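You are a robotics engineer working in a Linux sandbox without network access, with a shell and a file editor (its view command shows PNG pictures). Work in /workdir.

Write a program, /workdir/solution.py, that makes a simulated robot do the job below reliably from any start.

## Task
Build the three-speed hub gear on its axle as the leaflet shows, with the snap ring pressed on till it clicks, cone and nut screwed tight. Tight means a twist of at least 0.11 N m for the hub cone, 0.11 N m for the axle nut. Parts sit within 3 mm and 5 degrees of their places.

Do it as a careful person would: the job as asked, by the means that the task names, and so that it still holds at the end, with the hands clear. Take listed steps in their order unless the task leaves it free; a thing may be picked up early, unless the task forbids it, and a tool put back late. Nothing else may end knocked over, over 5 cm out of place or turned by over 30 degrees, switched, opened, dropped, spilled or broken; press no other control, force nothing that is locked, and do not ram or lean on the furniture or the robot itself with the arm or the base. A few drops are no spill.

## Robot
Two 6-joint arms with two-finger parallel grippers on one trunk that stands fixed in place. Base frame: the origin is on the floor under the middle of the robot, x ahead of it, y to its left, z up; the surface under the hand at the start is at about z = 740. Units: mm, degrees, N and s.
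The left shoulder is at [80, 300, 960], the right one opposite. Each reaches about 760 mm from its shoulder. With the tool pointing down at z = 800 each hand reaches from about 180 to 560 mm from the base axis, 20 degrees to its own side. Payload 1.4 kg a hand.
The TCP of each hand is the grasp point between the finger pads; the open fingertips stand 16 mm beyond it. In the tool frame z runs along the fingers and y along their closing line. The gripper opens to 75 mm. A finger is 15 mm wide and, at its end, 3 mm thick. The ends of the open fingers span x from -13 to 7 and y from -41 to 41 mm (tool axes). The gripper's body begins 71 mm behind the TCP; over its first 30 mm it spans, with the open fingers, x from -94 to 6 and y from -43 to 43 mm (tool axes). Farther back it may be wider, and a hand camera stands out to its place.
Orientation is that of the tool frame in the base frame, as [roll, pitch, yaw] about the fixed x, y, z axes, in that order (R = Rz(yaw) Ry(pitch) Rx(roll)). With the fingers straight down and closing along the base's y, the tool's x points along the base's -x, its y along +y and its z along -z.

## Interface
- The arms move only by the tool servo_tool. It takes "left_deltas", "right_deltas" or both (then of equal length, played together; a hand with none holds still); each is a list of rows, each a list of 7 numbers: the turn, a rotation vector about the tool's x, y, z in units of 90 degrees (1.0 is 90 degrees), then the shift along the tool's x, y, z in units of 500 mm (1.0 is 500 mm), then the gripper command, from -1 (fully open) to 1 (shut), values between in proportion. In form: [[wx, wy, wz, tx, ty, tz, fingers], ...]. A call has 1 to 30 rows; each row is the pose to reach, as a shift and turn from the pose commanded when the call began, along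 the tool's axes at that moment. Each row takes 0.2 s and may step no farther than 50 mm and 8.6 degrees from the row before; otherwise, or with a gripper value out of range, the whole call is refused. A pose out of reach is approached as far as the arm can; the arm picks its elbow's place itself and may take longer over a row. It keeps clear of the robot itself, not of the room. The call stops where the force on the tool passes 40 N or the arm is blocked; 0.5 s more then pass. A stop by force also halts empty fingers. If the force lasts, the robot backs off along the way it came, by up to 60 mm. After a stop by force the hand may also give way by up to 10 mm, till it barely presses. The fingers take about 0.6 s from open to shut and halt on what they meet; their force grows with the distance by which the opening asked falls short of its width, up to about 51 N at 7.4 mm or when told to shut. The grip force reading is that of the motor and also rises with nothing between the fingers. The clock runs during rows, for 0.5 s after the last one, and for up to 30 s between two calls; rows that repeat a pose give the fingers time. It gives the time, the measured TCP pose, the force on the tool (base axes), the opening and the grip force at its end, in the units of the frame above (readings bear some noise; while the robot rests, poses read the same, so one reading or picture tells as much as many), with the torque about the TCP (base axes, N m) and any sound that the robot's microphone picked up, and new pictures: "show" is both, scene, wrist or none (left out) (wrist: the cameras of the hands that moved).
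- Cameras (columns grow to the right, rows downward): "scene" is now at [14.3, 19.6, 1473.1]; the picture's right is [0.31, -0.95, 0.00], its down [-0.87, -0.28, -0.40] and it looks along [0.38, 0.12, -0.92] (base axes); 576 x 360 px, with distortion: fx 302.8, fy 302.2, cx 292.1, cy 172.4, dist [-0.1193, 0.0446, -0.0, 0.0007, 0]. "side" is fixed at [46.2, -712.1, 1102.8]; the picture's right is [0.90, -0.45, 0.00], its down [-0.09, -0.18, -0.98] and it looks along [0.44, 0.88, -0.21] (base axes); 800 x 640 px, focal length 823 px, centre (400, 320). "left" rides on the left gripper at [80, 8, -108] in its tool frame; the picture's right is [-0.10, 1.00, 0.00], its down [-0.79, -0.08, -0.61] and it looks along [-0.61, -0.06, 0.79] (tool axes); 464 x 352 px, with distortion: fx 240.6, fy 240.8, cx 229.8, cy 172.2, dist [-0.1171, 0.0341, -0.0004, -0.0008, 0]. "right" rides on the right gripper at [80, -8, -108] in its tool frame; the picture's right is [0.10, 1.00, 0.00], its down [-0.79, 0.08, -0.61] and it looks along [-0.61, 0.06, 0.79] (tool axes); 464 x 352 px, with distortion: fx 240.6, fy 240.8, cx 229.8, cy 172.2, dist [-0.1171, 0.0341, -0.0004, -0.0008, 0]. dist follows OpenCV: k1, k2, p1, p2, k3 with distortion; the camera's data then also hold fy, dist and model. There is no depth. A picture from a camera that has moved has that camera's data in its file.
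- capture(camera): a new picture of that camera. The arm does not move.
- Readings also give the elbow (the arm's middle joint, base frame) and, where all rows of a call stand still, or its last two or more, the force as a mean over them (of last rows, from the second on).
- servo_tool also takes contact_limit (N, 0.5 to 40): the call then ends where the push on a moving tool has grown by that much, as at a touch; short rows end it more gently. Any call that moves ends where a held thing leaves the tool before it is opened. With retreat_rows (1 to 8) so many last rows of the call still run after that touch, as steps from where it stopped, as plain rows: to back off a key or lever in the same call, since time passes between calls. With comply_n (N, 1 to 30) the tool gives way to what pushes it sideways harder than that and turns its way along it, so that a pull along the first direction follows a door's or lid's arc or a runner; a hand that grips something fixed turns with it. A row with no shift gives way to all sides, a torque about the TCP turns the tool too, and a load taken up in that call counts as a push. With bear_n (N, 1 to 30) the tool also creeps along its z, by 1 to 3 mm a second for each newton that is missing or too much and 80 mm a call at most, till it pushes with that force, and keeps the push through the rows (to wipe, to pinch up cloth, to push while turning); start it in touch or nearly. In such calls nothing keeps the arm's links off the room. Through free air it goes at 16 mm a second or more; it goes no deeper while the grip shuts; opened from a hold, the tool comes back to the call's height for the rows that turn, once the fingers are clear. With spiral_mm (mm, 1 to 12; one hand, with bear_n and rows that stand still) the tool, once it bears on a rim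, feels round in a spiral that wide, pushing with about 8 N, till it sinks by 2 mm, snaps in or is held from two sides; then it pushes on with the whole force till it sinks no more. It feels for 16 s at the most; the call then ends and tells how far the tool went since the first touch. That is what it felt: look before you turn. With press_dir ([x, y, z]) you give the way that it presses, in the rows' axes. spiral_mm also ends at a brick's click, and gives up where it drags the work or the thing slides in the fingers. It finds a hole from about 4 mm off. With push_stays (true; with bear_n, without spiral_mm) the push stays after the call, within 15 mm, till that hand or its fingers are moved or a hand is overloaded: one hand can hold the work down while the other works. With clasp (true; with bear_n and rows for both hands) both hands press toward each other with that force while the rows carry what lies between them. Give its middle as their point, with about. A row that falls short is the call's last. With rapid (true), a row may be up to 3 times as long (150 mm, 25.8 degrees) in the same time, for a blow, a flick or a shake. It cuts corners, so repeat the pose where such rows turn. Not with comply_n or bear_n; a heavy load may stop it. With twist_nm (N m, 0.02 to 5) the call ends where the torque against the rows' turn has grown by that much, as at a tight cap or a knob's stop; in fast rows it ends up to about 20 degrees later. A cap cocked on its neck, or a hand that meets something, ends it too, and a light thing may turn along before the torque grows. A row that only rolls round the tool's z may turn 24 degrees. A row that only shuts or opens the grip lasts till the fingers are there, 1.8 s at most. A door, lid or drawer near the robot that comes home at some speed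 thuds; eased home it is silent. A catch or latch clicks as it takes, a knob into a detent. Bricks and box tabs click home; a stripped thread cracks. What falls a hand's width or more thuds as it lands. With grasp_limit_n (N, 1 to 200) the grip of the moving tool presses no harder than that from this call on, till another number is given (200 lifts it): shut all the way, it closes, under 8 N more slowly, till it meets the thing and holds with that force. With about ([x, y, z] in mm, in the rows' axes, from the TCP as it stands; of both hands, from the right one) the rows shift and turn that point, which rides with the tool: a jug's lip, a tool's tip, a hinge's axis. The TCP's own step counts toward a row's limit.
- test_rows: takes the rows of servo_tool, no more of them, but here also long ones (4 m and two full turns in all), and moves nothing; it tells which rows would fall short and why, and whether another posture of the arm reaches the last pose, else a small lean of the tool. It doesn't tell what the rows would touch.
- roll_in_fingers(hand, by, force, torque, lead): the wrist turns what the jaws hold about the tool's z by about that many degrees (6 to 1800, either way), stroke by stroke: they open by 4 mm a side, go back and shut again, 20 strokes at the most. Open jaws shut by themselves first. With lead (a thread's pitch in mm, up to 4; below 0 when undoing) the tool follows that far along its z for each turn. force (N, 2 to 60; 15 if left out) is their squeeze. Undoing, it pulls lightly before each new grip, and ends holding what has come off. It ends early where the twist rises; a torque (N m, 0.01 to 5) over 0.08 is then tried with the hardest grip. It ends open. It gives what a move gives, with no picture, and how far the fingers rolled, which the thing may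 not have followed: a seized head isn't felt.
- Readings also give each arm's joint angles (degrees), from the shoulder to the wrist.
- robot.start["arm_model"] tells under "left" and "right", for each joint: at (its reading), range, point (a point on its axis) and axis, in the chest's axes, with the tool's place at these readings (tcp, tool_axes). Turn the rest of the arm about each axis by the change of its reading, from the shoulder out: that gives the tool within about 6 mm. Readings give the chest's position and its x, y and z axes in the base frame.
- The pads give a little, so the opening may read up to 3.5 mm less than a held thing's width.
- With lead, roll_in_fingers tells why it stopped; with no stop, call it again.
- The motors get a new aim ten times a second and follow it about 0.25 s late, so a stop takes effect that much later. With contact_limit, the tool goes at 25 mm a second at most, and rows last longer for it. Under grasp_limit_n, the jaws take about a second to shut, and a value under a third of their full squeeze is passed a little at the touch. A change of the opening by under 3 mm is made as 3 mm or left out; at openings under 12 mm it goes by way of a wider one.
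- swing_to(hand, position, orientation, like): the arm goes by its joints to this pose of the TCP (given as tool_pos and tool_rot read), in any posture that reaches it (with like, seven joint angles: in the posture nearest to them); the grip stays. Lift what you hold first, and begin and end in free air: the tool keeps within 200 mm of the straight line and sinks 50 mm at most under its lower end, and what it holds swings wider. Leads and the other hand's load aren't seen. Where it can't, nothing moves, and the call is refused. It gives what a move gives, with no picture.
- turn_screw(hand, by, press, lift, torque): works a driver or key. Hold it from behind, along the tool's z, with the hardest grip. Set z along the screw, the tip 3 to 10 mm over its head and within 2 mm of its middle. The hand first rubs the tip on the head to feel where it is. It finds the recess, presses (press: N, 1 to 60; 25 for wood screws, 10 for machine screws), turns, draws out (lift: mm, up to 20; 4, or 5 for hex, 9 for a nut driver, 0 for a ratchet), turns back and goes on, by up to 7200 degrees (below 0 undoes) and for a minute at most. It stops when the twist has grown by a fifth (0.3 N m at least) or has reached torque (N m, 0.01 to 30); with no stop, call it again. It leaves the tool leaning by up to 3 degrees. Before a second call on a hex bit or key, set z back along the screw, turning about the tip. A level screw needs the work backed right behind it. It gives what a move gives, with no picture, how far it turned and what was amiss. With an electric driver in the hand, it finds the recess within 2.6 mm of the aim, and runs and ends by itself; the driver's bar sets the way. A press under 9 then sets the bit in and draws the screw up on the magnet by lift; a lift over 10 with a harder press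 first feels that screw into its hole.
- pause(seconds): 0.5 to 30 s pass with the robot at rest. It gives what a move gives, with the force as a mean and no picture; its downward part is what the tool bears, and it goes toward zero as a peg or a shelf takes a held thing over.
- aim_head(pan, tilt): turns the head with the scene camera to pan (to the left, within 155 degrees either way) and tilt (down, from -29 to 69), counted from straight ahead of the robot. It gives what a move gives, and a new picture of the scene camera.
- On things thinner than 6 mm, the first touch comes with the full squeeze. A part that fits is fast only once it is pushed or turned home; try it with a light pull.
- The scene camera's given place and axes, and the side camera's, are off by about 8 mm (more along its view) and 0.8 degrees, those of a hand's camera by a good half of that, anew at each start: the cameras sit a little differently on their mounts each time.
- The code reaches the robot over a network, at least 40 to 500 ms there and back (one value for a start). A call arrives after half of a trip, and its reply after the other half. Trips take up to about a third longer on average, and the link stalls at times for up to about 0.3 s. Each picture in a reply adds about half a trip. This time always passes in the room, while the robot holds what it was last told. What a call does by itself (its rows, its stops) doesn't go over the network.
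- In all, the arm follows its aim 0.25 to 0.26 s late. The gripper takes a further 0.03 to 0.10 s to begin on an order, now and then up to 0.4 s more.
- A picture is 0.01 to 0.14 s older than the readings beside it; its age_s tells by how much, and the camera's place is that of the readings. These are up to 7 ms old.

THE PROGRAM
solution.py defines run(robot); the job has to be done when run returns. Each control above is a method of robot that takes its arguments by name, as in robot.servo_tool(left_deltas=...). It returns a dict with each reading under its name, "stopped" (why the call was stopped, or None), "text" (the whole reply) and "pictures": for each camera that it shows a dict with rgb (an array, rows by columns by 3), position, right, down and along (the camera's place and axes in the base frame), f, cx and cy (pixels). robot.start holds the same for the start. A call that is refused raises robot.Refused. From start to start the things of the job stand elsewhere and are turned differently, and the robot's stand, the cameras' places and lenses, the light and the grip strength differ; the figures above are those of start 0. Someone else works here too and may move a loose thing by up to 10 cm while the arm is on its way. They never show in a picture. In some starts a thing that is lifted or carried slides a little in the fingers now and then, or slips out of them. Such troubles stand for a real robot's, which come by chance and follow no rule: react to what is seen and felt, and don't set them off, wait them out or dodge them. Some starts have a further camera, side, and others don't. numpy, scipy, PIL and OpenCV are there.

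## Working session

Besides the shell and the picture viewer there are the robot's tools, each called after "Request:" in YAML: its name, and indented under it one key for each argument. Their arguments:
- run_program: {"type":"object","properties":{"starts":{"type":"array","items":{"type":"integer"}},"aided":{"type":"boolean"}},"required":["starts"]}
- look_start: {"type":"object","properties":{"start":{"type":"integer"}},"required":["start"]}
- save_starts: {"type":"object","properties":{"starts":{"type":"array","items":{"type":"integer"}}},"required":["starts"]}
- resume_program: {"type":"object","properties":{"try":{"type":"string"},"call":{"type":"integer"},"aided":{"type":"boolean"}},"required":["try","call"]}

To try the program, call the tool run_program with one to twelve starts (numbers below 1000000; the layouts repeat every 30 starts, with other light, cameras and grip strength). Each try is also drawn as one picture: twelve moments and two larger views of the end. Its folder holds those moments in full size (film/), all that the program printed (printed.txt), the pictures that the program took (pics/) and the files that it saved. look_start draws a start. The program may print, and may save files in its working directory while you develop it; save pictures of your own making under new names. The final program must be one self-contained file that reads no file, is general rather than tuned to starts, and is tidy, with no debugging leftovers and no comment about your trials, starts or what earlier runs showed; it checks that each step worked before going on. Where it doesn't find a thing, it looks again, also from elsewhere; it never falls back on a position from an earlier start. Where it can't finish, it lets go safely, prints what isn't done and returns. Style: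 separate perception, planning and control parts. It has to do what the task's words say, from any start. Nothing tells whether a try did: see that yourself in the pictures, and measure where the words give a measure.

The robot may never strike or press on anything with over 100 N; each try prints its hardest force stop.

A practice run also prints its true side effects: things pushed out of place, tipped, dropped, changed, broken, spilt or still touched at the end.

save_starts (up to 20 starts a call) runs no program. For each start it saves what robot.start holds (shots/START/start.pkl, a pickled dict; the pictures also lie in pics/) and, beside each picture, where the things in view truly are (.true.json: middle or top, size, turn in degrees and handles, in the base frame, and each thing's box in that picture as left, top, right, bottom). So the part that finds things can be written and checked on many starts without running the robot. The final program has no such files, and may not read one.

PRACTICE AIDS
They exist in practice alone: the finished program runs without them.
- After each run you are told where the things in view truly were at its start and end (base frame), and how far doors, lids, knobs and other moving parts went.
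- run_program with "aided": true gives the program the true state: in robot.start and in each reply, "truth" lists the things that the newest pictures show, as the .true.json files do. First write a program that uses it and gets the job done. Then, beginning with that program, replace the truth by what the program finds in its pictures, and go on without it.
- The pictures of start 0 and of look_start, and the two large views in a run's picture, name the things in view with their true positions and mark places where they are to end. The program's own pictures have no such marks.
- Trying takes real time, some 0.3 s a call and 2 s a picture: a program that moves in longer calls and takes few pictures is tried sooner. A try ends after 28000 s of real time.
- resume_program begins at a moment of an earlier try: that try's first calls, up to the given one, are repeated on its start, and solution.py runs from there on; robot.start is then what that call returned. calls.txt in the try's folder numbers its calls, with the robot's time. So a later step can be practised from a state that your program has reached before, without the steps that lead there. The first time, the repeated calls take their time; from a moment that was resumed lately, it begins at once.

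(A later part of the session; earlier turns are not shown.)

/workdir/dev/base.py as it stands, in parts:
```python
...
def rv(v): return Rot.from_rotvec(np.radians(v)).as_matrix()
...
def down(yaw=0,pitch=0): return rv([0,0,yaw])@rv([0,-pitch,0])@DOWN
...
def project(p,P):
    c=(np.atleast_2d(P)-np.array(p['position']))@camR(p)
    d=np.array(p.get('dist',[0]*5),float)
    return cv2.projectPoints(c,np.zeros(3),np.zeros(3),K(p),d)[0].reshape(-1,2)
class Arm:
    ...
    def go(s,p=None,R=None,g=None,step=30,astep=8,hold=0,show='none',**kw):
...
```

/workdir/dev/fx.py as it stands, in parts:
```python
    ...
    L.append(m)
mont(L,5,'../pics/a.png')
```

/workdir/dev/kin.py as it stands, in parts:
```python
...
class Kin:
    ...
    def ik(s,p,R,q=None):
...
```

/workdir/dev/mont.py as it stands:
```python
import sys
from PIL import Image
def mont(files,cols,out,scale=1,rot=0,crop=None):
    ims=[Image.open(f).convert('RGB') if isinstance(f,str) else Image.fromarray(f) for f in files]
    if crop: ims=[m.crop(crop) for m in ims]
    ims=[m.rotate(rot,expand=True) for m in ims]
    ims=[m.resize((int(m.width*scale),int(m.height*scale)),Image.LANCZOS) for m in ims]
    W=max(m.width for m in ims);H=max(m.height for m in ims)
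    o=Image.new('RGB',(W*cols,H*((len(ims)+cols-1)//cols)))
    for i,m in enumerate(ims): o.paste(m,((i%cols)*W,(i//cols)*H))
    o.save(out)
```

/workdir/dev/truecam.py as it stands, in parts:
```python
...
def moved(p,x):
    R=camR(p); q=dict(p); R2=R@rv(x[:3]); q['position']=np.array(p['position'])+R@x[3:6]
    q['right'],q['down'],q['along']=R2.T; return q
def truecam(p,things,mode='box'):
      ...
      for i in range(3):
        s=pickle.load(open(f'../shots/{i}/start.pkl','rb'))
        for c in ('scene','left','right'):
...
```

View /workdir/pics/a.png

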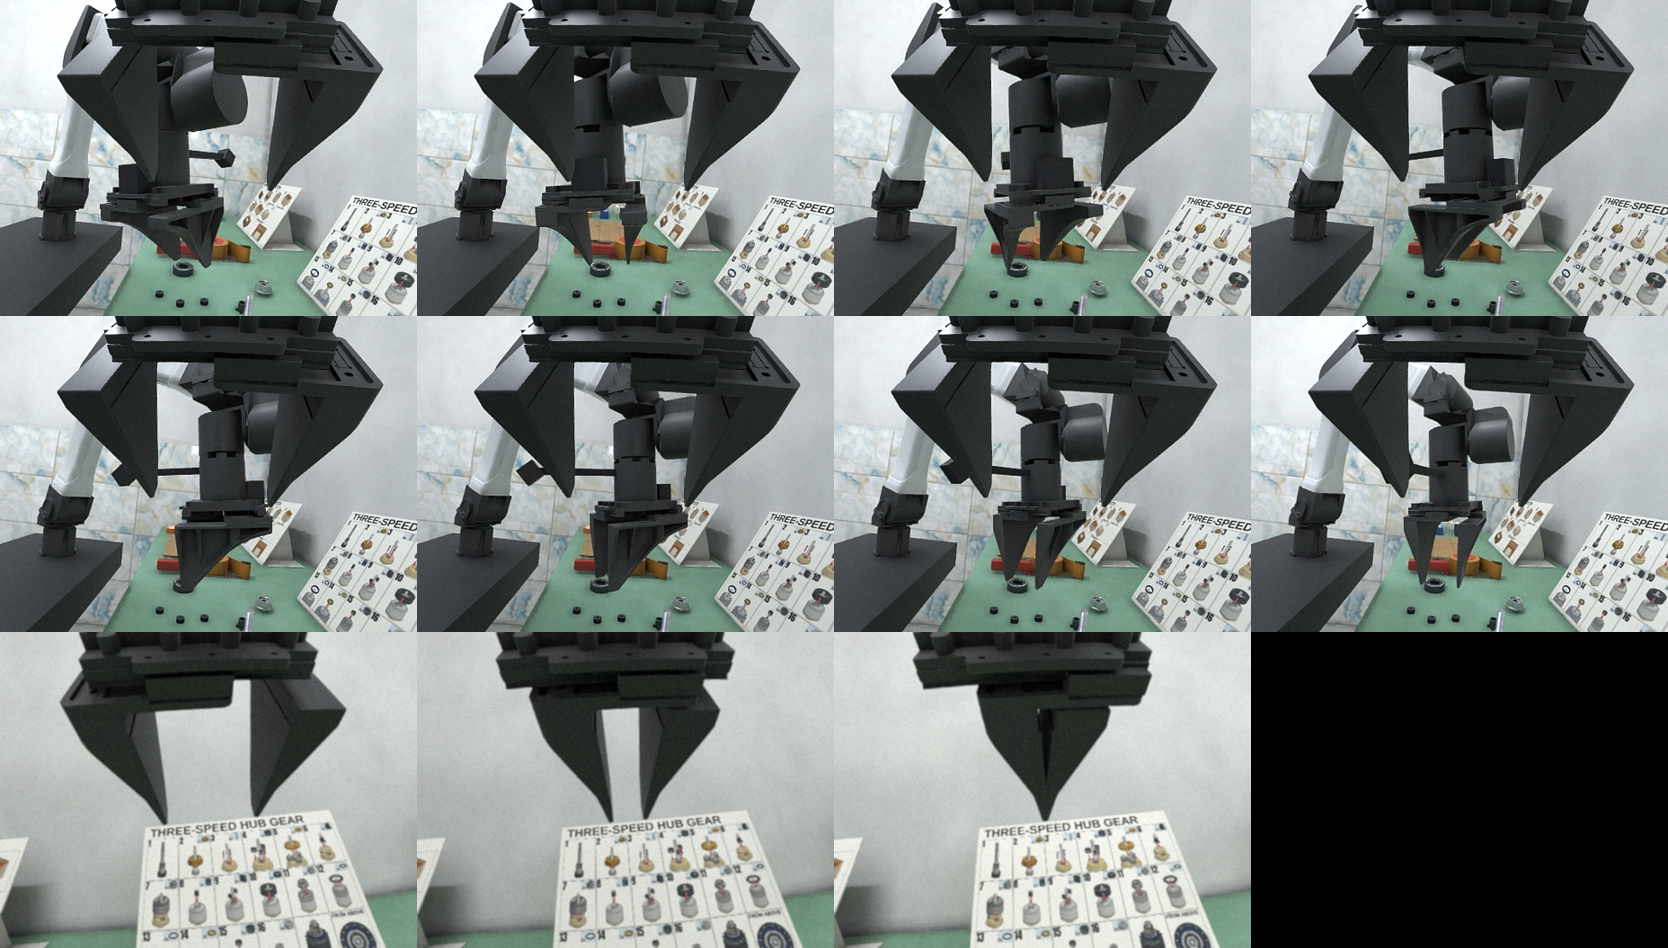

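```bash
cd /workdir && cat > dev/steps.py <<'E'
import sys,glob
from kin import *
np.set_printoptions(precision=1,suppress=True,linewidth=200)
s,L=pickle.load(open('../runs/007_start22/log.pkl','rb'))
side='left';k=Kin(s,side)
for l in L:
    if l['side']==side and l['tag'] in('s','step0','step1','pause'):
        r=l['r'];q=np.array(r[side+'_joint angles'])[k.idx]
        qc,_=k.ik(*l['cmd'],q)
        print(l['tag'],l['cmd'][0],np.array(r[side+'_tool_pos']),q-qc,r[side+'_wrist_force'])
E
cd dev; python3 steps.py | awk 'NR<=34 || NR%2==0'
```

```text
s [440. 100. 900.] [438.6 101.2 900.7] [-0.  -0.2 -0.1  0.6  0.2  0.6] [-0.1, -0.6, 1.2]
step0 [441.5 100.  900. ] [438.8 101.1 900.2] [ 0.1 -0.3  0.3  0.4  0.3  0.7] [-2.5, 1.7, 0.8]
step0 [443. 100. 900.] [440.5 101.5 899.8] [-0.  -0.4  0.4  0.3  0.2  0.7] [-4.0, 1.5, -0.2]
step0 [444.5 100.  900. ] [441.9 101.8 899.6] [-0.  -0.3  0.5  0.2  0.2  0.7] [-4.5, 0.7, -0.4]
step0 [446. 100. 900.] [444.4 101.2 899.6] [-0.  -0.2  0.4  0.1  0.1  0.7] [-2.8, 1.4, -0.2]
step0 [447.5 100.  900. ] [445.8 100.7 900.1] [ 0.1 -0.3  0.4 -0.   0.2  0.7] [-4.2, 0.8, 1.0]
step0 [449. 100. 900.] [448.  100.6 901.1] [-0.  -0.4  0.4 -0.1  0.1  0.7] [-4.0, 1.5, -0.8]
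step0 [450.5 100.  900. ] [450.6 100.2 901. ] [-0.  -0.4  0.3 -0.3  0.2  0.7] [-3.7, 1.5, -0.2]
step0 [452. 100. 900.] [451.8 100.7 901.2] [-0.  -0.4  0.5 -0.4  0.1  0.6] [-3.9, 0.6, -0.3]
step0 [450.5 100.  900. ] [451.7 100.5 901.3] [-0.1 -0.2  0.  -0.3  0.1  0.6] [-2.3, 1.2, 0.4]
step0 [449. 100. 900.] [451.4  99.8 901.5] [-0.1  0.1 -0.3 -0.2  0.   0.5] [1.2, -0.2, 0.4]
step0 [447.5 100.  900. ] [448.9 100.6 899. ] [-0.1  0.3 -0.2 -0.   0.1  0.4] [3.3, -1.4, -0.9]
step0 [446. 100. 900.] [447.  100.6 898.5] [-0.2  0.4 -0.2  0.1  0.   0.3] [3.6, -1.2, -0.1]
step0 [444.5 100.  900. ] [444.4 101.6 897.5] [-0.2  0.4 -0.   0.2 -0.   0.3] [3.7, -1.5, -0.7]
step0 [443. 100. 900.] [442.7 100.7 897.1] [-0.1  0.4 -0.2  0.3 -0.1  0.2] [4.3, -1.2, 0.5]
step0 [441.5 100.  900. ] [440.9 101.5 897.5] [-0.1  0.4 -0.2  0.4 -0.1  0.1] [3.5, -2.0, -0.4]
step0 [440. 100. 900.] [438.4 101.8 898.1] [-0.1  0.2 -0.   0.5 -0.2  0. ] [4.1, -1.2, 0.6]
step0 [438.5 100.  900. ] [437.4 101.8 897.5] [-0.2  0.2 -0.   0.5 -0.2 -0.1] [3.9, -1.9, -0.3]
step0 [437. 100. 900.] [436.2 101.2 897.7] [-0.1  0.4 -0.2  0.5 -0.3 -0.1] [4.1, -1.8, -0.3]
step0 [435.5 100.  900. ] [433.8 101.2 898.2] [-0.1  0.2 -0.1  0.6 -0.2 -0.2] [3.2, -1.9, 1.0]
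step0 [434. 100. 900.] [432.6 100.5 897.8] [-0.   0.4 -0.2  0.6 -0.3 -0.2] [3.3, -1.4, -0.5]
step0 [432.5 100.  900. ] [431.  101.1 897.6] [-0.2  0.3 -0.1  0.5 -0.3 -0.3] [3.4, -1.3, -0.2]
step0 [431. 100. 900.] [430.  101.2 898.2] [-0.2  0.3 -0.2  0.6 -0.4 -0.4] [3.5, -2.0, 0.0]
step0 [429.5 100.  900. ] [428.4 101.5 897.9] [-0.2  0.3 -0.1  0.5 -0.4 -0.5] [3.1, -2.2, 0.0]
step0 [428. 100. 900.] [427.2 100.5 898.9] [-0.2  0.4 -0.4  0.6 -0.5 -0.5] [3.6, -1.7, -0.7]
step0 [429.5 100.  900. ] [427.5 100.8 898.7] [-0.1  0.1  0.1  0.5 -0.4 -0.4] [2.6, -0.6, 0.2]
step0 [431. 100. 900.] [429.4 100.7 900. ] [-0.1 -0.1  0.   0.5 -0.4 -0.3] [-3.2, 1.3, -0.5]
step0 [432.5 100.  900. ] [430.3 101.2 900. ] [-0.1 -0.4  0.3  0.4 -0.3 -0.2] [-3.6, 1.5, 0.5]
step0 [434. 100. 900.] [432.3 100.5 900. ] [-0.  -0.2  0.2  0.2 -0.3 -0.1] [-3.9, 0.5, -0.2]
step0 [435.5 100.  900. ] [433.9 100.7 899.9] [-0.  -0.3  0.3  0.1 -0.2 -0. ] [-3.5, 1.8, 0.2]
step0 [437. 100. 900.] [435.5 100.6 900.2] [-0.  -0.3  0.3 -0.  -0.3  0.1] [-2.9, 0.7, -0.9]
step0 [438.5 100.  900. ] [438.2 100.2 900.8] [-0.  -0.3  0.2 -0.1 -0.2  0.1] [-3.7, 1.6, -0.6]
step0 [440. 100. 900.] [439.7 100.2 900.9] [-0.1 -0.3  0.2 -0.2 -0.2  0.1] [-4.0, 0.9, 0.4]
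step1 [440.  101.5 900. ] [440.  100.6 901.2] [ 0.1 -0.2  0.1 -0.2 -0.1  0.3] [-1.0, 0.0, -0.2]
step1 [440.  104.5 900. ] [440.2 103.9 900. ] [-0.   0.1 -0.1 -0.1  0.1  0.7] [1.9, -1.6, 0.9]
step1 [440.  107.5 900. ] [440.4 107.2 899. ] [ 0.1  0.3 -0.2  0.   0.2  0.7] [2.8, -2.9, -0.2]
step1 [440.  110.5 900. ] [439.5 111.1 898.2] [-0.   0.3 -0.1  0.1  0.2  0.7] [3.7, -1.6, 0.5]
step1 [440.  110.5 900. ] [439.4 112.2 898.5] [-0.1  0.2  0.1  0.1  0.1  0.5] [1.9, -1.0, -0.9]
step1 [440.  107.5 900. ] [439.5 109.1 899.3] [-0.2 -0.1  0.2  0.  -0.1  0.1] [0.7, 0.0, 0.1]
step1 [440.  104.5 900. ] [439.5 106.6 900.4] [-0.2 -0.3  0.4 -0.1 -0.2 -0.1] [-3.7, 2.3, -0.8]
step1 [440.  101.5 900. ] [438.9 102.1 900. ] [-0.1 -0.3  0.5 -0.2 -0.4 -0.5] [-3.7, 2.5, -0.7]
step1 [440.   98.5 900. ] [440.3  98.8 901.1] [-0.2 -0.3  0.2 -0.3 -0.6 -0.5] [-3.1, 2.6, 0.6]
step1 [440.   95.5 900. ] [440.4  95.  901.1] [-0.2 -0.3  0.2 -0.4 -0.7 -0.5] [-3.0, 2.1, -1.1]
step1 [440.   92.5 900. ] [441.1  92.1 900.1] [-0.2 -0.1  0.2 -0.5 -0.7 -0.5] [-3.6, 1.9, -0.1]
step1 [440.   89.5 900. ] [440.7  88.8 900.7] [-0.2 -0.3  0.4 -0.6 -0.7 -0.5] [-3.9, 2.2, 0.4]
step1 [440.   89.5 900. ] [441.8  88.3 901.1] [-0.2 -0.1  0.1 -0.6 -0.7 -0.4] [1.1, -1.4, 0.2]
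step1 [440.   92.5 900. ] [441.8  90.1 900.4] [-0.   0.2 -0.2 -0.5 -0.5 -0.1] [1.5, -1.5, -0.1]
step1 [440.   95.5 900. ] [441.7  94.7 898.4] [-0.1  0.4 -0.2 -0.4 -0.3  0.1] [3.7, -2.5, 0.2]
step1 [440.   98.5 900. ] [440.7  97.8 898.8] [-0.   0.3 -0.1 -0.3 -0.2  0.5] [3.4, -2.0, -0.5]
pause [440. 100. 900.] [441.1  99.6 897.8] [-0.1  0.3  0.1 -0.6 -0.1  0.5] [0.6, 0.0, -1.6]
pause [440. 100. 900.] [441.7  99.4 898.4] [-0.1  0.3  0.1 -0.6 -0.1  0.5] [1.0, 0.1, -1.2]
```

```bash
cd /workdir && cat > solution.py <<'E'
import sys; sys.path.insert(0,'/workdir/dev')
from kin import *
LOG=[]
def rec(A,tag,r=None):
    r=r or A.last
    LOG.append(dict(tag=tag,side=A.side,cmd=(A.p.copy(),A.R.copy()),r={k:v for k,v in r.items() if k!='text'}))
def run(robot):
    n=int(os.getcwd().split('start')[-1])
    F,T={22:((410,80),(429,-156)),3:((414,-71),(395,-288)),10:((464,81),(484,-142))}[n]
    F=np.array(F,float);T=np.array(T,float)
    rng=np.random.default_rng(n)
    for side,sg in(('left',1),('right',-1)):
        A=Arm(robot,side);k=Kin(robot.start,side)
        A.go([380,300*sg,940],down(0,20))
        for C,name in((F,'fix'),(T,'tray')):
          az0=np.degrees(np.arctan2(C[1]-300*sg,C[0]-60))
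          if name=='tray' and side=='left': continue
          for daz in(-45,0,45) if name=='fix' else (-40,30):
            u=rv([0,0,az0+daz])[:,0]
            V=[(0,930,0),(20,930,20),(35,930,0),(35,880,-50),(20,850,-50),(35,820,-55),(10,820,-55),(45,830,-60),(35,930,-40)] if name=='fix' else [(0,900,30),(20,860,30),(10,820,30),(35,830,-20),(35,930,0)]
            for pitch,z,d in V:
                p=np.r_[C,z]+u*d;R=down(az0+daz,pitch)
                if k.ik(p,R)[1]>.5: continue
                if A.p[2]<900 and np.linalg.norm(p[:2]-A.p[:2])>45 and z>900: A.go([A.p[0],A.p[1],930])
                elif z<900 and A.p[2]>900: A.go([p[0],p[1],A.p[2]],R if k.ik(np.r_[p[:2],A.p[2]],R)[1]<.5 else None)
                A.go(p,R,hold=1,show='wrist');rec(A,name)
            if A.p[2]<900: A.go([A.p[0],A.p[1],930])
        A.go([380,300*sg,950],down(0,20))
    pickle.dump((robot.start,LOG),open('log.pkl','wb'))
E
```

```text
(no output)
```

Request:
run_program:
  starts: [22,3,10]

```text
start 22: the program ran to its end; ended at 133 s after 68 calls; force stops 0; side effects: none; picture: runs/008_start22/film.png
truly, at the start (base frame, mm): planet cage middle [367.0, 202.0, 749.0], turned -143.0 degrees; pinion pin middle [340.0, -67.0, 764.0], turned -83.0 degrees; planet pinion middle [385.0, 293.0, 745.0], turned -172.0 degrees; pinion pin middle [345.0, -107.0, 764.0], turned -83.0 degrees; planet pinion middle [286.0, 314.0, 745.0], turned -116.0 degrees; pinion pin middle [351.0, -147.0, 764.0], turned -83.0 degrees; planet pinion middle [333.0, 283.0, 745.0], turned 171.0 degrees; cage plate middle [399.0, -75.0, 762.0], turned -43.0 degrees; sliding clutch middle [464.0, 270.0, 749.0], turned -107.0 degrees; gear ring middle [562.0, -63.0, 760.0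], turned -72.0 degrees; clutch spring middle [251.0, -101.0, 749.0], turned 146.0 degrees; pawl middle [313.0, 89.0, 747.0], turned -122.0 degrees; pawl middle [239.0, -34.0, 747.0], turned 154.0 degrees; ball ring middle [338.0, 437.0, 750.0], turned 164.0 degrees; sprocket driver middle [538.0, 341.0, 754.0], turned 149.0 degrees; sprocket middle [429.0, -156.0, 762.0], turned -73.0 degrees
truly, at the end (base frame, mm): planet cage middle [367.0, 202.0, 749.0], turned -143.0 degrees; pinion pin middle [340.0, -67.0, 764.0], turned -83.0 degrees; planet pinion middle [385.0, 293.0, 745.0], turned -172.0 degrees; pinion pin middle [345.0, -107.0, 764.0], turned -83.0 degrees; planet pinion middle [286.0, 314.0, 745.0], turned -116.0 degrees; pinion pin middle [351.0, -147.0, 764.0], turned -83.0 degrees; planet pinion middle [333.0, 283.0, 745.0], turned 171.0 degrees; cage plate middle [399.0, -75.0, 762.0], turned -43.0 degrees; sliding clutch middle [464.0, 270.0, 749.0], turned -107.0 degrees; gear ring middle [562.0, -63.0, 760.0], turned -72.0 degrees; clutch spring middle [251.0, -101.0, 749.0], turned 146.0 degrees; pawl middle [313.0, 89.0, 747.0], turned -122.0 degrees; pawl middle [239.0, -34.0, 747.0], turned 154.0 degrees; ball ring middle [338.0, 437.0, 750.0], turned 164.0 degrees; sprocket driver middle [538.0, 341.0, 754.0], turned 149.0 degrees; sprocket middle [429.0, -156.0, 762.0], turned -73.0 degrees

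start 3: the program ran to its end; ended at 117 s after 70 calls; force stops 0; side effects: none; picture: runs/008_start3/film.png
truly, at the start (base frame, mm): planet cage middle [266.0, -22.0, 749.0], turned -54.0 degrees; pinion pin middle [329.0, -181.0, 764.0], turned -96.0 degrees; planet pinion middle [219.0, 151.0, 745.0], turned -156.0 degrees; pinion pin middle [325.0, -220.0, 764.0], turned -96.0 degrees; planet pinion middle [564.0, 6.0, 745.0], turned 46.0 degrees; pinion pin middle [321.0, -260.0, 764.0], turned -96.0 degrees; planet pinion middle [284.0, 244.0, 745.0], turned 135.0 degrees; cage plate middle [385.0, -202.0, 762.0], turned -56.0 degrees; sliding clutch middle [498.0, 90.0, 749.0], turned 52.0 degrees; gear ring middle [325.0, 157.0, 760.0], turned 160.0 degrees; clutch spring middle [453.0, 33.0, 749.0], turned 22.0 degrees; pawl middle [569.0, -162.0, 747.0], turned -97.0 degrees; pawl middle [233.0, -291.0, 747.0], turned -24.0 degrees; ball ring middle [550.0, 191.0, 750.0], turned 93.0 degrees; sprocket driver middle [561.0, -79.0, 754.0], turned -180.0 degrees; sprocket middle [395.0, -288.0, 762.0], turned -86.0 degrees
truly, at the end (base frame, mm): planet cage middle [266.0, -22.0, 749.0], turned -54.0 degrees; pinion pin middle [329.0, -181.0, 764.0], turned -96.0 degrees; planet pinion middle [219.0, 151.0, 745.0], turned -156.0 degrees; pinion pin middle [325.0, -220.0, 764.0], turned -96.0 degrees; planet pinion middle [564.0, 6.0, 745.0], turned 46.0 degrees; pinion pin middle [321.0, -260.0, 764.0], turned -96.0 degrees; planet pinion middle [284.0, 244.0, 745.0], turned 135.0 degrees; cage plate middle [385.0, -202.0, 762.0], turned -56.0 degrees; sliding clutch middle [498.0, 90.0, 749.0], turned 52.0 degrees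; gear ring middle [325.0, 157.0, 760.0], turned 160.0 degrees; clutch spring middle [453.0, 33.0, 749.0], turned 22.0 degrees; pawl middle [569.0, -162.0, 747.0], turned -97.0 degrees; pawl middle [233.0, -291.0, 747.0], turned -24.0 degrees; ball ring middle [550.0, 191.0, 750.0], turned 93.0 degrees; sprocket driver middle [561.0, -79.0, 754.0], turned -180.0 degrees; sprocket middle [395.0, -288.0, 762.0], turned -86.0 degrees

start 10: the program ran to its end; ended at 131 s after 65 calls; force stops 0; side effects: none; picture: runs/008_start10/film.png
truly, at the start (base frame, mm): planet cage middle [433.0, 324.0, 749.0], turned -6.0 degrees; pinion pin middle [410.0, -40.0, 764.0], turned -92.0 degrees; planet pinion middle [382.0, 418.0, 745.0], turned -31.0 degrees; pinion pin middle [409.0, -80.0, 764.0], turned -92.0 degrees; planet pinion middle [344.0, 382.0, 745.0], turned -174.0 degrees; pinion pin middle [408.0, -120.0, 764.0], turned -92.0 degrees; planet pinion middle [591.0, 445.0, 745.0], turned -35.0 degrees; cage plate middle [467.0, -57.0, 762.0], turned -52.0 degrees; sliding clutch middle [578.0, 222.0, 749.0], turned -129.0 degrees; gear ring middle [528.0, 338.0, 760.0], turned 28.0 degrees; clutch spring middle [521.0, 74.0, 749.0], turned -138.0 degrees; pawl middle [603.0, -46.0, 747.0], turned -23.0 degrees; pawl middle [307.0, -194.0, 747.0], turned 15.0 degrees; ball ring middle [335.0, -30.0, 750.0], turned -91.0 degrees; sprocket driver middle [510.0, 182.0, 754.0], turned -148.0 degrees; sprocket middle [484.0, -142.0, 762.0], turned -82.0 degrees
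truly, at the end (base frame, mm): planet cage middle [433.0, 324.0, 749.0], turned -6.0 degrees; pinion pin middle [410.0, -40.0, 764.0], turned -92.0 degrees; planet pinion middle [382.0, 418.0, 745.0], turned -31.0 degrees; pinion pin middle [409.0, -80.0, 764.0], turned -92.0 degrees; planet pinion middle [344.0, 382.0, 745.0], turned -174.0 degrees; pinion pin middle [408.0, -120.0, 764.0], turned -92.0 degrees; planet pinion middle [591.0, 445.0, 745.0], turned -35.0 degrees; cage plate middle [467.0, -57.0, 762.0], turned -52.0 degrees; sliding clutch middle [578.0, 222.0, 749.0], turned -129.0 degrees; gear ring middle [528.0, 338.0, 760.0], turned 28.0 degrees; clutch spring middle [521.0, 74.0, 749.0], turned -138.0 degrees; pawl middle [603.0, -46.0, 747.0], turned -23.0 degrees; pawl middle [307.0, -194.0, 747.0], turned 15.0 degrees; ball ring middle [335.0, -30.0, 750.0], turned -91.0 degrees; sprocket driver middle [510.0, 182.0, 754.0], turned -148.0 degrees; sprocket middle [484.0, -142.0, 762.0], turned -82.0 degrees
```

```bash
cd /workdir && ls -l --time-style=full-iso runs/0{08,09,10}*/{solution.py,log.pkl} && python3 -c "
import sys,glob; sys.path.insert(0,'dev')
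from mont import *
from base import *
d=sorted(glob.glob('runs/*_start22'))[-1]
s,L=pickle.load(open(d+'/log.pkl','rb'))
print([(i,l['side'][0],l['tag']) for i,l in enumerate(L)])
im=[L[i]['r']['pictures'][L[i]['side']]['rgb'] for i in (9,12,14,15,len(L)-3,len(L)-9)]
mont(im,3,'pics/a.png',1.3,180);print(len(im))"
```

```text
-rw-r--r-- 1 agent agent 29205505 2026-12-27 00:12:56.612675988 +0000 runs/008_start10/log.pkl
-rw-r--r-- 1 agent agent     1608 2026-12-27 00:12:13.446931326 +0000 runs/008_start10/solution.py
-rw-r--r-- 1 agent agent 31664182 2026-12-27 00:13:00.320676124 +0000 runs/008_start22/log.pkl
-rw-r--r-- 1 agent agent     1608 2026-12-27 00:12:12.993538383 +0000 runs/008_start22/solution.py
-rw-r--r-- 1 agent agent 32155932 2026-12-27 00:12:55.828675959 +0000 runs/008_start3/log.pkl
-rw-r--r-- 1 agent agent     1608 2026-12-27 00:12:13.298130074 +0000 runs/008_start3/solution.pyls: cannot access 'runs/009*/solution.py': No such file or directory
ls: cannot access 'runs/009*/log.pkl': No such file or directory
ls: cannot access 'runs/010*/solution.py': No such file or directory
ls: cannot access 'runs/010*/log.pkl': No such file or directory
```

```bash
cd /workdir && df -h . | tail -1
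python3 -c "
import sys,glob; sys.path.insert(0,'dev')
from mont import *
from base import *
d='runs/008_start22'
s,L=pickle.load(open(d+'/log.pkl','rb'))
print(''.join(l['side'][0]+l['tag'][0]+' ' for i,l in enumerate(L)))
im=[L[i]['r']['pictures'][L[i]['side']]['rgb'] for i in (9,12,14,15,len(L)-3,len(L)-9)]
mont(im,3,'pics/a.png',1.3,180);print(len(im))"
```

```text
/dev/vda        252G  1.8G   80G   3% /
lf lf lf lf lf lf lf lf lf lf lf lf lf lf lf lf lf lf lf lf lf lf lf lf lf lf lf rf rf rf rf rf rf rf rf rf rf rf rf rf rf rf rf rf rf rf rf rf rt rt rt rt rt rt rt rt rt rt 
6
```

View /workdir/pics/a.png

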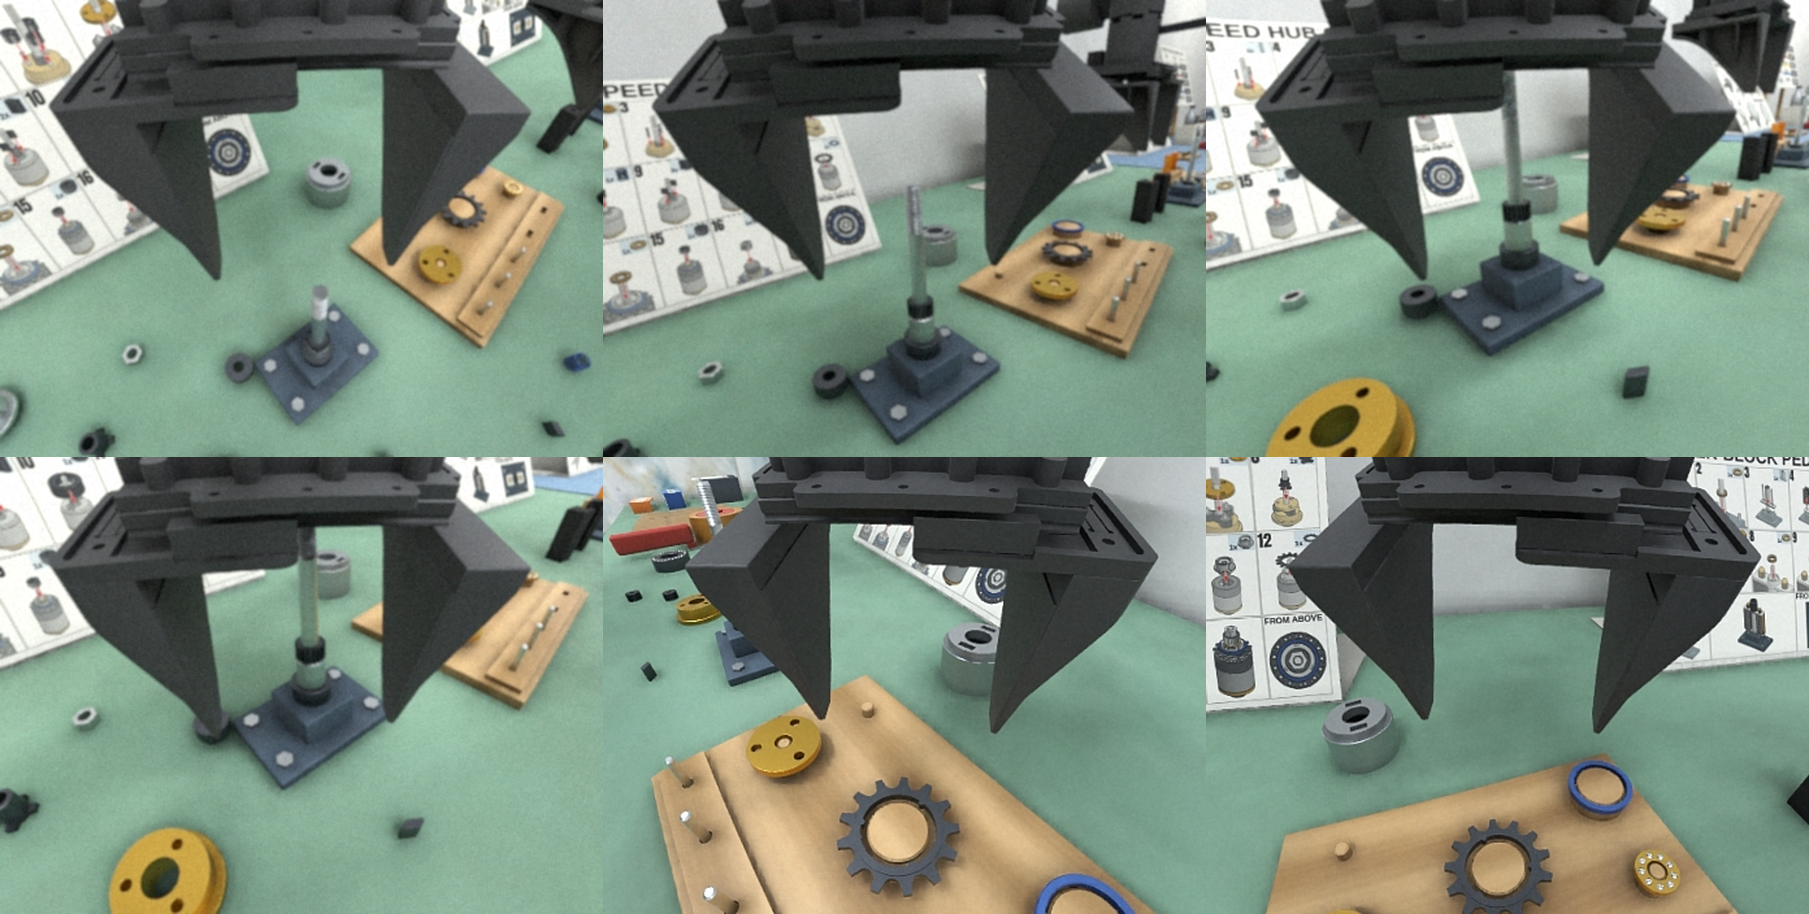

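```bash
cd /workdir/dev && python3 - <<'E'
from truecam import *
from mont import mont
np.set_printoptions(precision=1,suppress=True,linewidth=200)
ims=[]
for i,(x,y) in ((0,(462,83)),(6,(500,35)),(9,(515,25))):
    s=pickle.load(open(f'../shots/{i}/start.pkl','rb'))
    th=json.load(open(f'../shots/{i}/pics/000_side.true.json'))['things']
    p=truecam(s['pictures']['side'],th,'cyl')[0]
    r=np.array(p['right']); 
    u,v=np.meshgrid(np.arange(-75,75,.3),np.arange(915,715,-.3))
    P=np.array([x,y,0])+u.reshape(-1,1)*r+v.reshape(-1,1)*[0,0,1]
    uv=project(p,P).reshape(*u.shape,2).astype(np.float32)
    m=cv2.remap(p['rgb'],uv[...,0],uv[...,1],cv2.INTER_CUBIC)
    for z in range(740,915,10):
        k=int((915-z)/.3); cv2.line(m,(0,k),(30,k),(255,0,0)); cv2.putText(m,str(z-740),(30,k+4),0,.4,(255,0,0))
    ims.append(m)
mont(ims,3,'../pics/a.png')
E
```

```text
(no output)
```

View /workdir/pics/a.png

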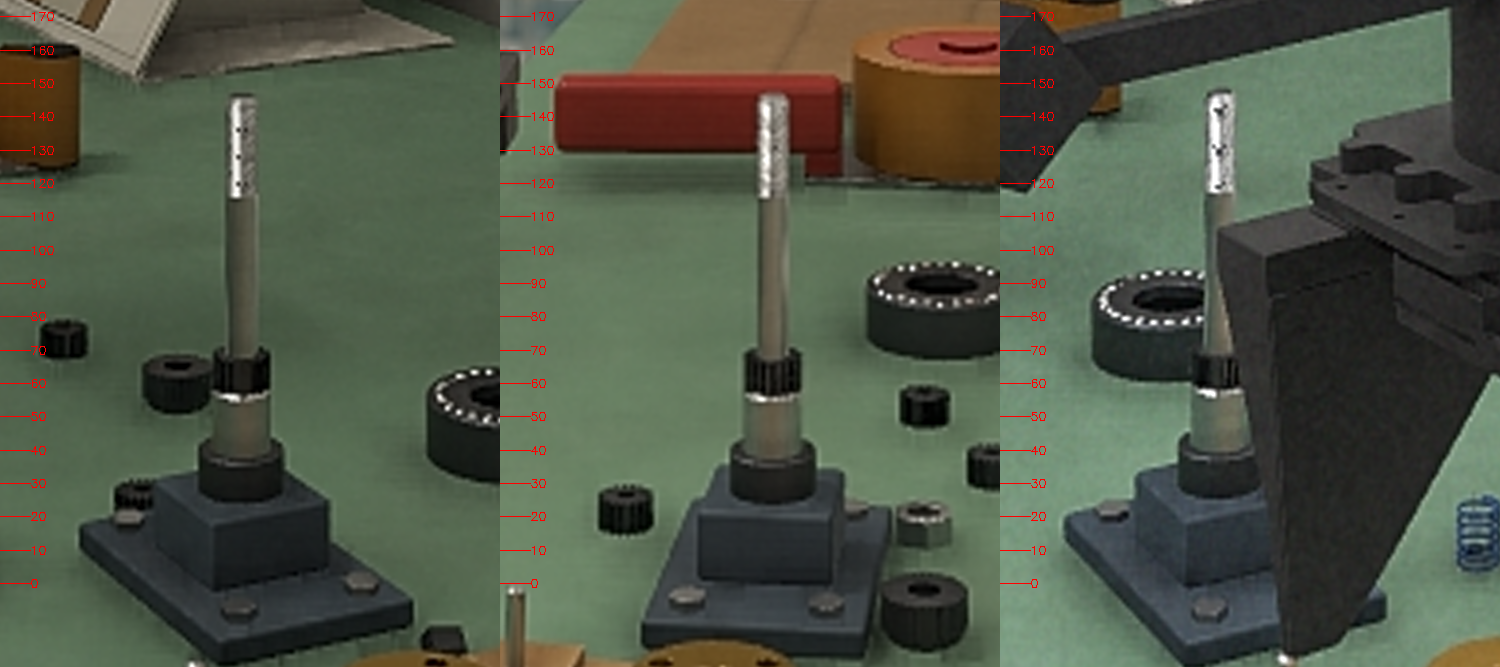

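```bash
mkdir -p /workdir/src && cd /workdir && cat > dev/vis.py <<'E'
import numpy as np, cv2
def rot(v): return cv2.Rodrigues(np.radians(np.asarray(v,float)))[0]
def rotvec(R):
    w=np.array([R[2,1]-R[1,2],R[0,2]-R[2,0],R[1,0]-R[0,1]])/2; s=np.linalg.norm(w); c=(np.trace(R)-1)/2
    if s<1e-4 and c<0: return np.degrees(cv2.Rodrigues(R)[0].ravel())
    return np.degrees(w*(np.arctan2(s,c)/s if s>1e-12 else 1))
def frame(p=(0,0,0),R=None):
    T=np.eye(4);T[:3,3]=p
    if R is not None:T[:3,:3]=R
    return T
def twist(x): return frame(x[:3],rot(x[3:6]))
def untwist(T): return np.r_[T[:3,3],rotvec(T[:3,:3])]
def inv(T): return frame(-T[:3,:3].T@T[:3,3],T[:3,:3].T)
def app(T,P): return np.asarray(P,float)@T[:3,:3].T+T[:3,3]
def upright(x,y,z,yaw=0): return frame((x,y,z),rot((0,0,yaw)))
def ngon(r,n,phase=0,c=(0,0)):
    a=np.radians(phase)+np.arange(n)*2*np.pi/n; return np.c_[np.cos(a),np.sin(a)]*r+c
def rect(a,b,c=(0,0),yaw=0): return np.array([[a,b],[-a,b],[-a,-b],[a,-b]])/2@rot((0,0,yaw))[:2,:2].T+c
class Shape:
    def __init__(s,step=2.,counts=None):
        s.step=step;s.P=np.zeros((0,3));s.T=np.zeros((0,3));s.rods=[];s.cyls=[];s.hulls=[];s.counts=[];s.given=counts;s.tag=np.zeros(0,int);s.ntag=0
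    def n(s,L,m):
        k=max(m,int(round(L/s.step))) if s.given is None else s.given[len(s.counts)]
        s.counts.append(k);return k
    def add(s,P,T): s.P=np.r_[s.P,P];s.T=np.r_[s.T,T];s.tag=np.r_[s.tag,[s.ntag]*len(P)];s.ntag+=1;return s
    def line(s,a,b):
        a=np.array(a,float);d=b-a;L=np.linalg.norm(d);n=s.n(L,2)
        return s.add(a+np.outer((np.arange(n)+.5)/n,d),np.tile(d/L,(n,1)))
    def circle(s,r,z,c=(0,0)):
        n=s.n(2*np.pi*r,12);u=ngon(1,n)
        return s.add(np.c_[u*r+c,[z]*n],np.c_[-u[:,1],u[:,0],[0]*n])
    def outline(s,poly,z):
        for a,b in zip(poly,np.roll(poly,-1,0)): s.line(np.r_[a,z],np.r_[b,z])
        return s
    def cyl(s,r,z0,z1,c=(0,0),top=True,bottom=True,side=True):
        s.cyls.append((*c,r,z0,z1))
        if side:s.rods.append((*c,r,z0,z1,s.n(z1-z0,3)))
        if top:s.circle(r,z1,c)
        if bottom:s.circle(r,z0,c)
        return s
    def prism(s,poly,z0,z1,bottom=True,side=True):
        e=np.roll(poly,-1,0)-poly;N=np.c_[e[:,1],-e[:,0],0*e[:,0]];N/=np.linalg.norm(N,axis=1)[:,None]
        s.hulls.append((np.r_[N,[[0,0,1],[0,0,-1]]],np.r_[(N[:,:2]*poly).sum(1),z1,-z0]))
        s.outline(poly,z1)
        if bottom:s.outline(poly,z0)
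        if side:
            for a in poly:s.line(np.r_[a,z0],np.r_[a,z1])
        return s
    def edges(s,eye):
        P=[s.P];T=[s.T];G=[s.tag]
        for i,(x,y,r,z0,z1,n) in enumerate(s.rods):
            d=eye[:2]-(x,y);D=np.hypot(*d);a=np.arctan2(d[1],d[0]);b=np.arccos(min(r/D,1));z=z0+(np.arange(n)+.5)/n*(z1-z0)
            for j,t in enumerate((a+b,a-b)):
                P.append(np.c_[[x+r*np.cos(t)]*n,[y+r*np.sin(t)]*n,z]);T.append(np.tile([0,0,1.],(n,1)));G.append([s.ntag+2*i+j]*n)
        return np.concatenate(P),np.concatenate(T),np.concatenate(G)
    def hides(s,P,eye,grow=-.25):
        D=eye-P;hid=np.zeros(len(P),bool)
        with np.errstate(all='ignore'):
            for x,y,r,z0,z1 in s.cyls:
                o=P[:,:2]-(x,y);a=(D[:,:2]**2).sum(1);b=(o*D[:,:2]).sum(1);q=np.sqrt(b*b-a*((o*o).sum(1)-(r+grow)**2))
                u,v=(z0-grow-P[:,2])/D[:,2],(z1+grow-P[:,2])/D[:,2]
                hid|=np.maximum(np.maximum((-b-q)/a,np.minimum(u,v)),0)<np.minimum(np.minimum((-b+q)/a,np.maximum(u,v)),1)
            for N,d in s.hulls:
                k=D@N.T;t=(d+grow-P@N.T)/k
                hid|=np.where(k<0,t,0).max(1,initial=0)<np.where(k>=0,t,1).min(1,initial=1)
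        return hid
class View:
    def __init__(s,p):
        s.rgb=p['rgb'];s.img=cv2.GaussianBlur(p['rgb'].astype(np.float32),(0,0),.6)
        s.f=np.array([p['f'],p.get('fy',p['f'])]);s.c=np.array([p['cx'],p['cy']]);s.dist=np.array(p.get('dist',[0]*5),float)
        u,_,v=np.linalg.svd(np.array([p['right'],p['down'],p['along']],float).T);s.T=frame(p['position'],u@v)
        s.mask=np.zeros(s.rgb.shape[:2],np.uint8)
    def pix(s,C):
        z=np.maximum(C[:,2],1);x=C[:,0]/z;y=C[:,1]/z;r=x*x+y*y;k1,k2,p1,p2,k3=s.dist;g=1+r*(k1+r*(k2+r*k3))
        return np.c_[x*g+2*p1*x*y+p2*(r+2*x*x),y*g+p1*(r+2*y*y)+2*p2*x*y]*s.f+s.c
    def free(s,uv,m=3):
        H,W=s.mask.shape;ok=(uv[:,0]>m)&(uv[:,1]>m)&(uv[:,0]<W-1-m)&(uv[:,1]<H-1-m)
        i=np.where(ok[:,None],uv+.5,0).astype(int);return ok&(s.mask[i[:,1],i[:,0]]==0)
    def sample(s,uv):
        return cv2.remap(s.img,uv[...,0].astype(np.float32),uv[...,1].astype(np.float32),cv2.INTER_LINEAR,borderMode=cv2.BORDER_REPLICATE)
def visible(view,shape,T,others=()):
    eye=inv(T)[:3,3];P,D,G=shape.edges(eye);C=app(T,P);uv=view.pix(C)
    ok=view.free(uv)&~shape.hides(P,eye)&(C[:,2]>20)
    for o,To in others:
        M=inv(To);ok&=~o.hides(app(M,C),M[:3,3],.5)
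    t=view.pix(app(T,P+.5*D))-uv;L=np.linalg.norm(t,axis=1);t/=L[:,None]+1e-9
    return ok,P,uv,np.c_[-t[:,1],t[:,0]],L*C[:,2]/view.f[0]*2,G
def seek(view,uv,n,reach):
    k=np.arange(-reach-1,reach+1.01,.5);t=np.c_[n[:,1],-n[:,0]]
    line=uv[:,None]+k[None,:,None]*n[:,None]
    I=sum(view.sample(line+o*t[:,None]) for o in(-.8,0,.8))/3
    g=np.linalg.norm(I[:,2:]-I[:,:-2],axis=2);k=k[1:-1]
    g=cv2.blur(g,(3,1))
    peak=(g[:,1:-1]>=g[:,:-2])&(g[:,1:-1]>g[:,2:])
    sc=np.sqrt(g[:,1:-1])*peak*np.exp(-.5*(k[1:-1]/(.7*reach))**2);j=sc.argmax(1)+1;i=np.arange(len(j))
    a,b,c=g[i,j-1],g[i,j],g[i,j+1];off=k[j]+.25*(a-c)/np.minimum(a-2*b+c,-1e-6)
    return off,np.where(sc.max(1)>0,b,0)
def fitpose(view,shape,T,sig,reaches=(8,5,3,2,2),others=()):
    x=np.zeros(6);sig=np.array(sig,float)
    for reach in reaches:
        ok,P,uv,n,fs,G=visible(view,shape,T@twist(x),others);P,uv,n,fs=P[ok],uv[ok],n[ok],fs[ok]
        if len(P)<8:return None
        off,g=seek(view,uv,n,reach);m=uv+n*off[:,None];w0=np.clip((g-2)/10,0,1)*np.minimum(1,fs*1.5)
        f=lambda x:((view.pix(app(T@twist(x),P))-m)*n).sum(1)
        r=f(x);J=np.array([(f(x+d)-r)/1e-2 for d in np.eye(6)*1e-2]).T;dx=np.zeros(6)
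        for sc in(reach,reach/2,reach/3,reach/4):
            w=w0/(1+((r+J@dx)/sc)**2)**2;H=J.T@(J*w[:,None])
            dx=-np.linalg.solve(H+np.diag(1/sig**2),J.T@(w*r)+x/sig**2)
        x+=dx;r=r+J@dx
    return T@twist(x),H,((np.abs(r)<.8)*w0).sum()/len(r),len(r)
def draw(view,items,scale=2,img=None):
    m=cv2.resize(view.rgb,None,fx=scale,fy=scale,interpolation=cv2.INTER_CUBIC) if img is None else img
    for i,(s,T) in enumerate(items):
        ok,P,uv,*_=visible(view,s,T,[o for j,o in enumerate(items) if j!=i])
        for u in uv[ok]:cv2.circle(m,tuple((((u+.5)*scale-.5)*16).astype(int)),8,(255,0,0) if i%2==0 else (255,0,255),-1,cv2.LINE_AA,4)
    return m
def search(view,shape,T,span,step=2):
    """best image shift of the shape's edges"""
    ok,P,uv,n,fs,G=visible(view,shape,T);uv,n=uv[ok],n[ok]
    if len(uv)<20:return T,0
    gx=cv2.Sobel(view.img,-1,1,0)/8;gy=cv2.Sobel(view.img,-1,0,1)/8
    k=np.arange(-span,span+1,step);S=np.stack(np.meshgrid(k,k),-1).reshape(-1,1,2);U=(uv+S).astype(np.float32)
    a=cv2.remap(gx,U[...,0],U[...,1],cv2.INTER_LINEAR);b=cv2.remap(gy,U[...,0],U[...,1],cv2.INTER_LINEAR)
    nn=np.linalg.norm(a*n[:,0,None]+b*n[:,1,None],axis=2);tt=np.linalg.norm(a*n[:,1,None]-b*n[:,0,None],axis=2)
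    sc=((nn-tt)/(nn+tt+6)).mean(1);j=sc.argmax();s=S[j,0]/view.f
    return frame(R=rot(np.degrees([-s[1],s[0],0])))@T,sc[j]
E
cat > dev/geo1.py <<'E'
from vis import *
import pickle,sys
from mont import mont
np.set_printoptions(precision=2,suppress=True,linewidth=200)
D=dict(pa=64,pb=96,ph=8,ba=40,bb=40,bh=28,cr=13,ch=40,sr=8.7,sh=58,gr=8.5,gh=69,ar=4.75,ah=146,bx=21,by=37,br=5.5,bt=11)
def fixture(d,counts=None):
    s=Shape(2.5,counts);g=type('d',(),d)
    s.prism(rect(g.pa,g.pb),0,g.ph).prism(rect(g.ba,g.bb),g.ph,g.bh).cyl(g.cr,g.bh,g.ch).cyl(g.sr,g.ch,g.sh).cyl(g.gr,g.sh,g.gh,bottom=False).cyl(g.ar,g.gh,g.ah,bottom=False)
    for c in rect(2*g.bx,2*g.by): s.circle(g.br,g.bt,c)
    return s
def fingermask(v,side):
    m=np.array([(0,352),(464,352),(464,330),(425,262),(300,140),(292,140),(288,290),(182,290),(180,155),(168,155),(70,275),(80,352)])
    if side=='right': m=np.c_[464-m[:,0],m[:,1]]
    cv2.fillPoly(v.mask,[m],1); v.mask=cv2.dilate(v.mask,np.ones((21,21),np.uint8))
if __name__=='__main__':
    sh=fixture(D);ims=[];OUT=[]
    for n,F,yaws in((22,(410,80),0),(3,(414,-71),-2),(10,(464,81),0)):
        s,L=pickle.load(open(f'../runs/008_start{n}/log.pkl','rb'))
        for i,l in enumerate(L):
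            if l['tag']!='fix':continue
            v=View(l['r']['pictures'][l['side']]);fingermask(v,l['side'])
            T=inv(v.T)@upright(*F,740,yaws)
            T,sc=search(v,sh,T,36)
            o=fitpose(v,sh,T,[20,20,20,5,5,5],(8,8,6,5,4,3,3,2,2))
            if o is None:continue
            OUT.append((n,i,o[0],o[2]))
            if i%8==1 and len(ims)<12:
                m=draw(v,[(sh,o[0])],2);u=v.pix(app(o[0],[[0,0,60]]))[0]*2
                ims.append(cv2.getRectSubPix(m,(300,440),tuple(u))[::-1,::-1].copy())
        print(n,np.array([o[3] for o in OUT if o[0]==n]))
    pickle.dump(OUT,open('fix0.pkl','wb'));mont(ims,6,'../pics/a.png')
E
cd dev; time python3 geo1.py
```

```text
22 [0.52 0.62 0.66 0.67 0.66 0.62 0.67 0.61 0.72 0.49 0.57 0.64 0.61 0.62 0.55 0.67 0.48 0.67 0.48 0.46 0.61 0.6  0.63 0.51 0.6  0.54 0.69 0.7  0.7  0.78 0.6  0.68 0.57 0.81 0.75 0.77 0.78 0.59 0.76
 0.61 0.77 0.75 0.71 0.73 0.66 0.7  0.65 0.74]
3 [0.39 0.76 0.75 0.67 0.69 0.66 0.78 0.25 0.87 0.8  0.76 0.61 0.7  0.57 0.72 0.57 0.64 0.63 0.62 0.6  0.59 0.73 0.5  0.56 0.67 0.63 0.64 0.56 0.58 0.26 0.63 0.57 0.54 0.68 0.71 0.73 0.58 0.69 0.52
 0.71 0.53 0.58 0.67 0.68 0.66 0.58 0.63 0.64 0.72]
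10 [0.62 0.71 0.76 0.73 0.69 0.73 0.61 0.76 0.61 0.6  0.74 0.77 0.65 0.76 0.62 0.75 0.6  0.74 0.7  0.73 0.57 0.67 0.55 0.76 0.87 0.76 0.78 0.64 0.73 0.59 0.74 0.77 0.79 0.79 0.69 0.75 0.61 0.82 0.72
 0.75 0.77 0.73 0.72 0.69 0.81]
real	0m10.584s
user	0m10.350s
sys	0m0.896s
```

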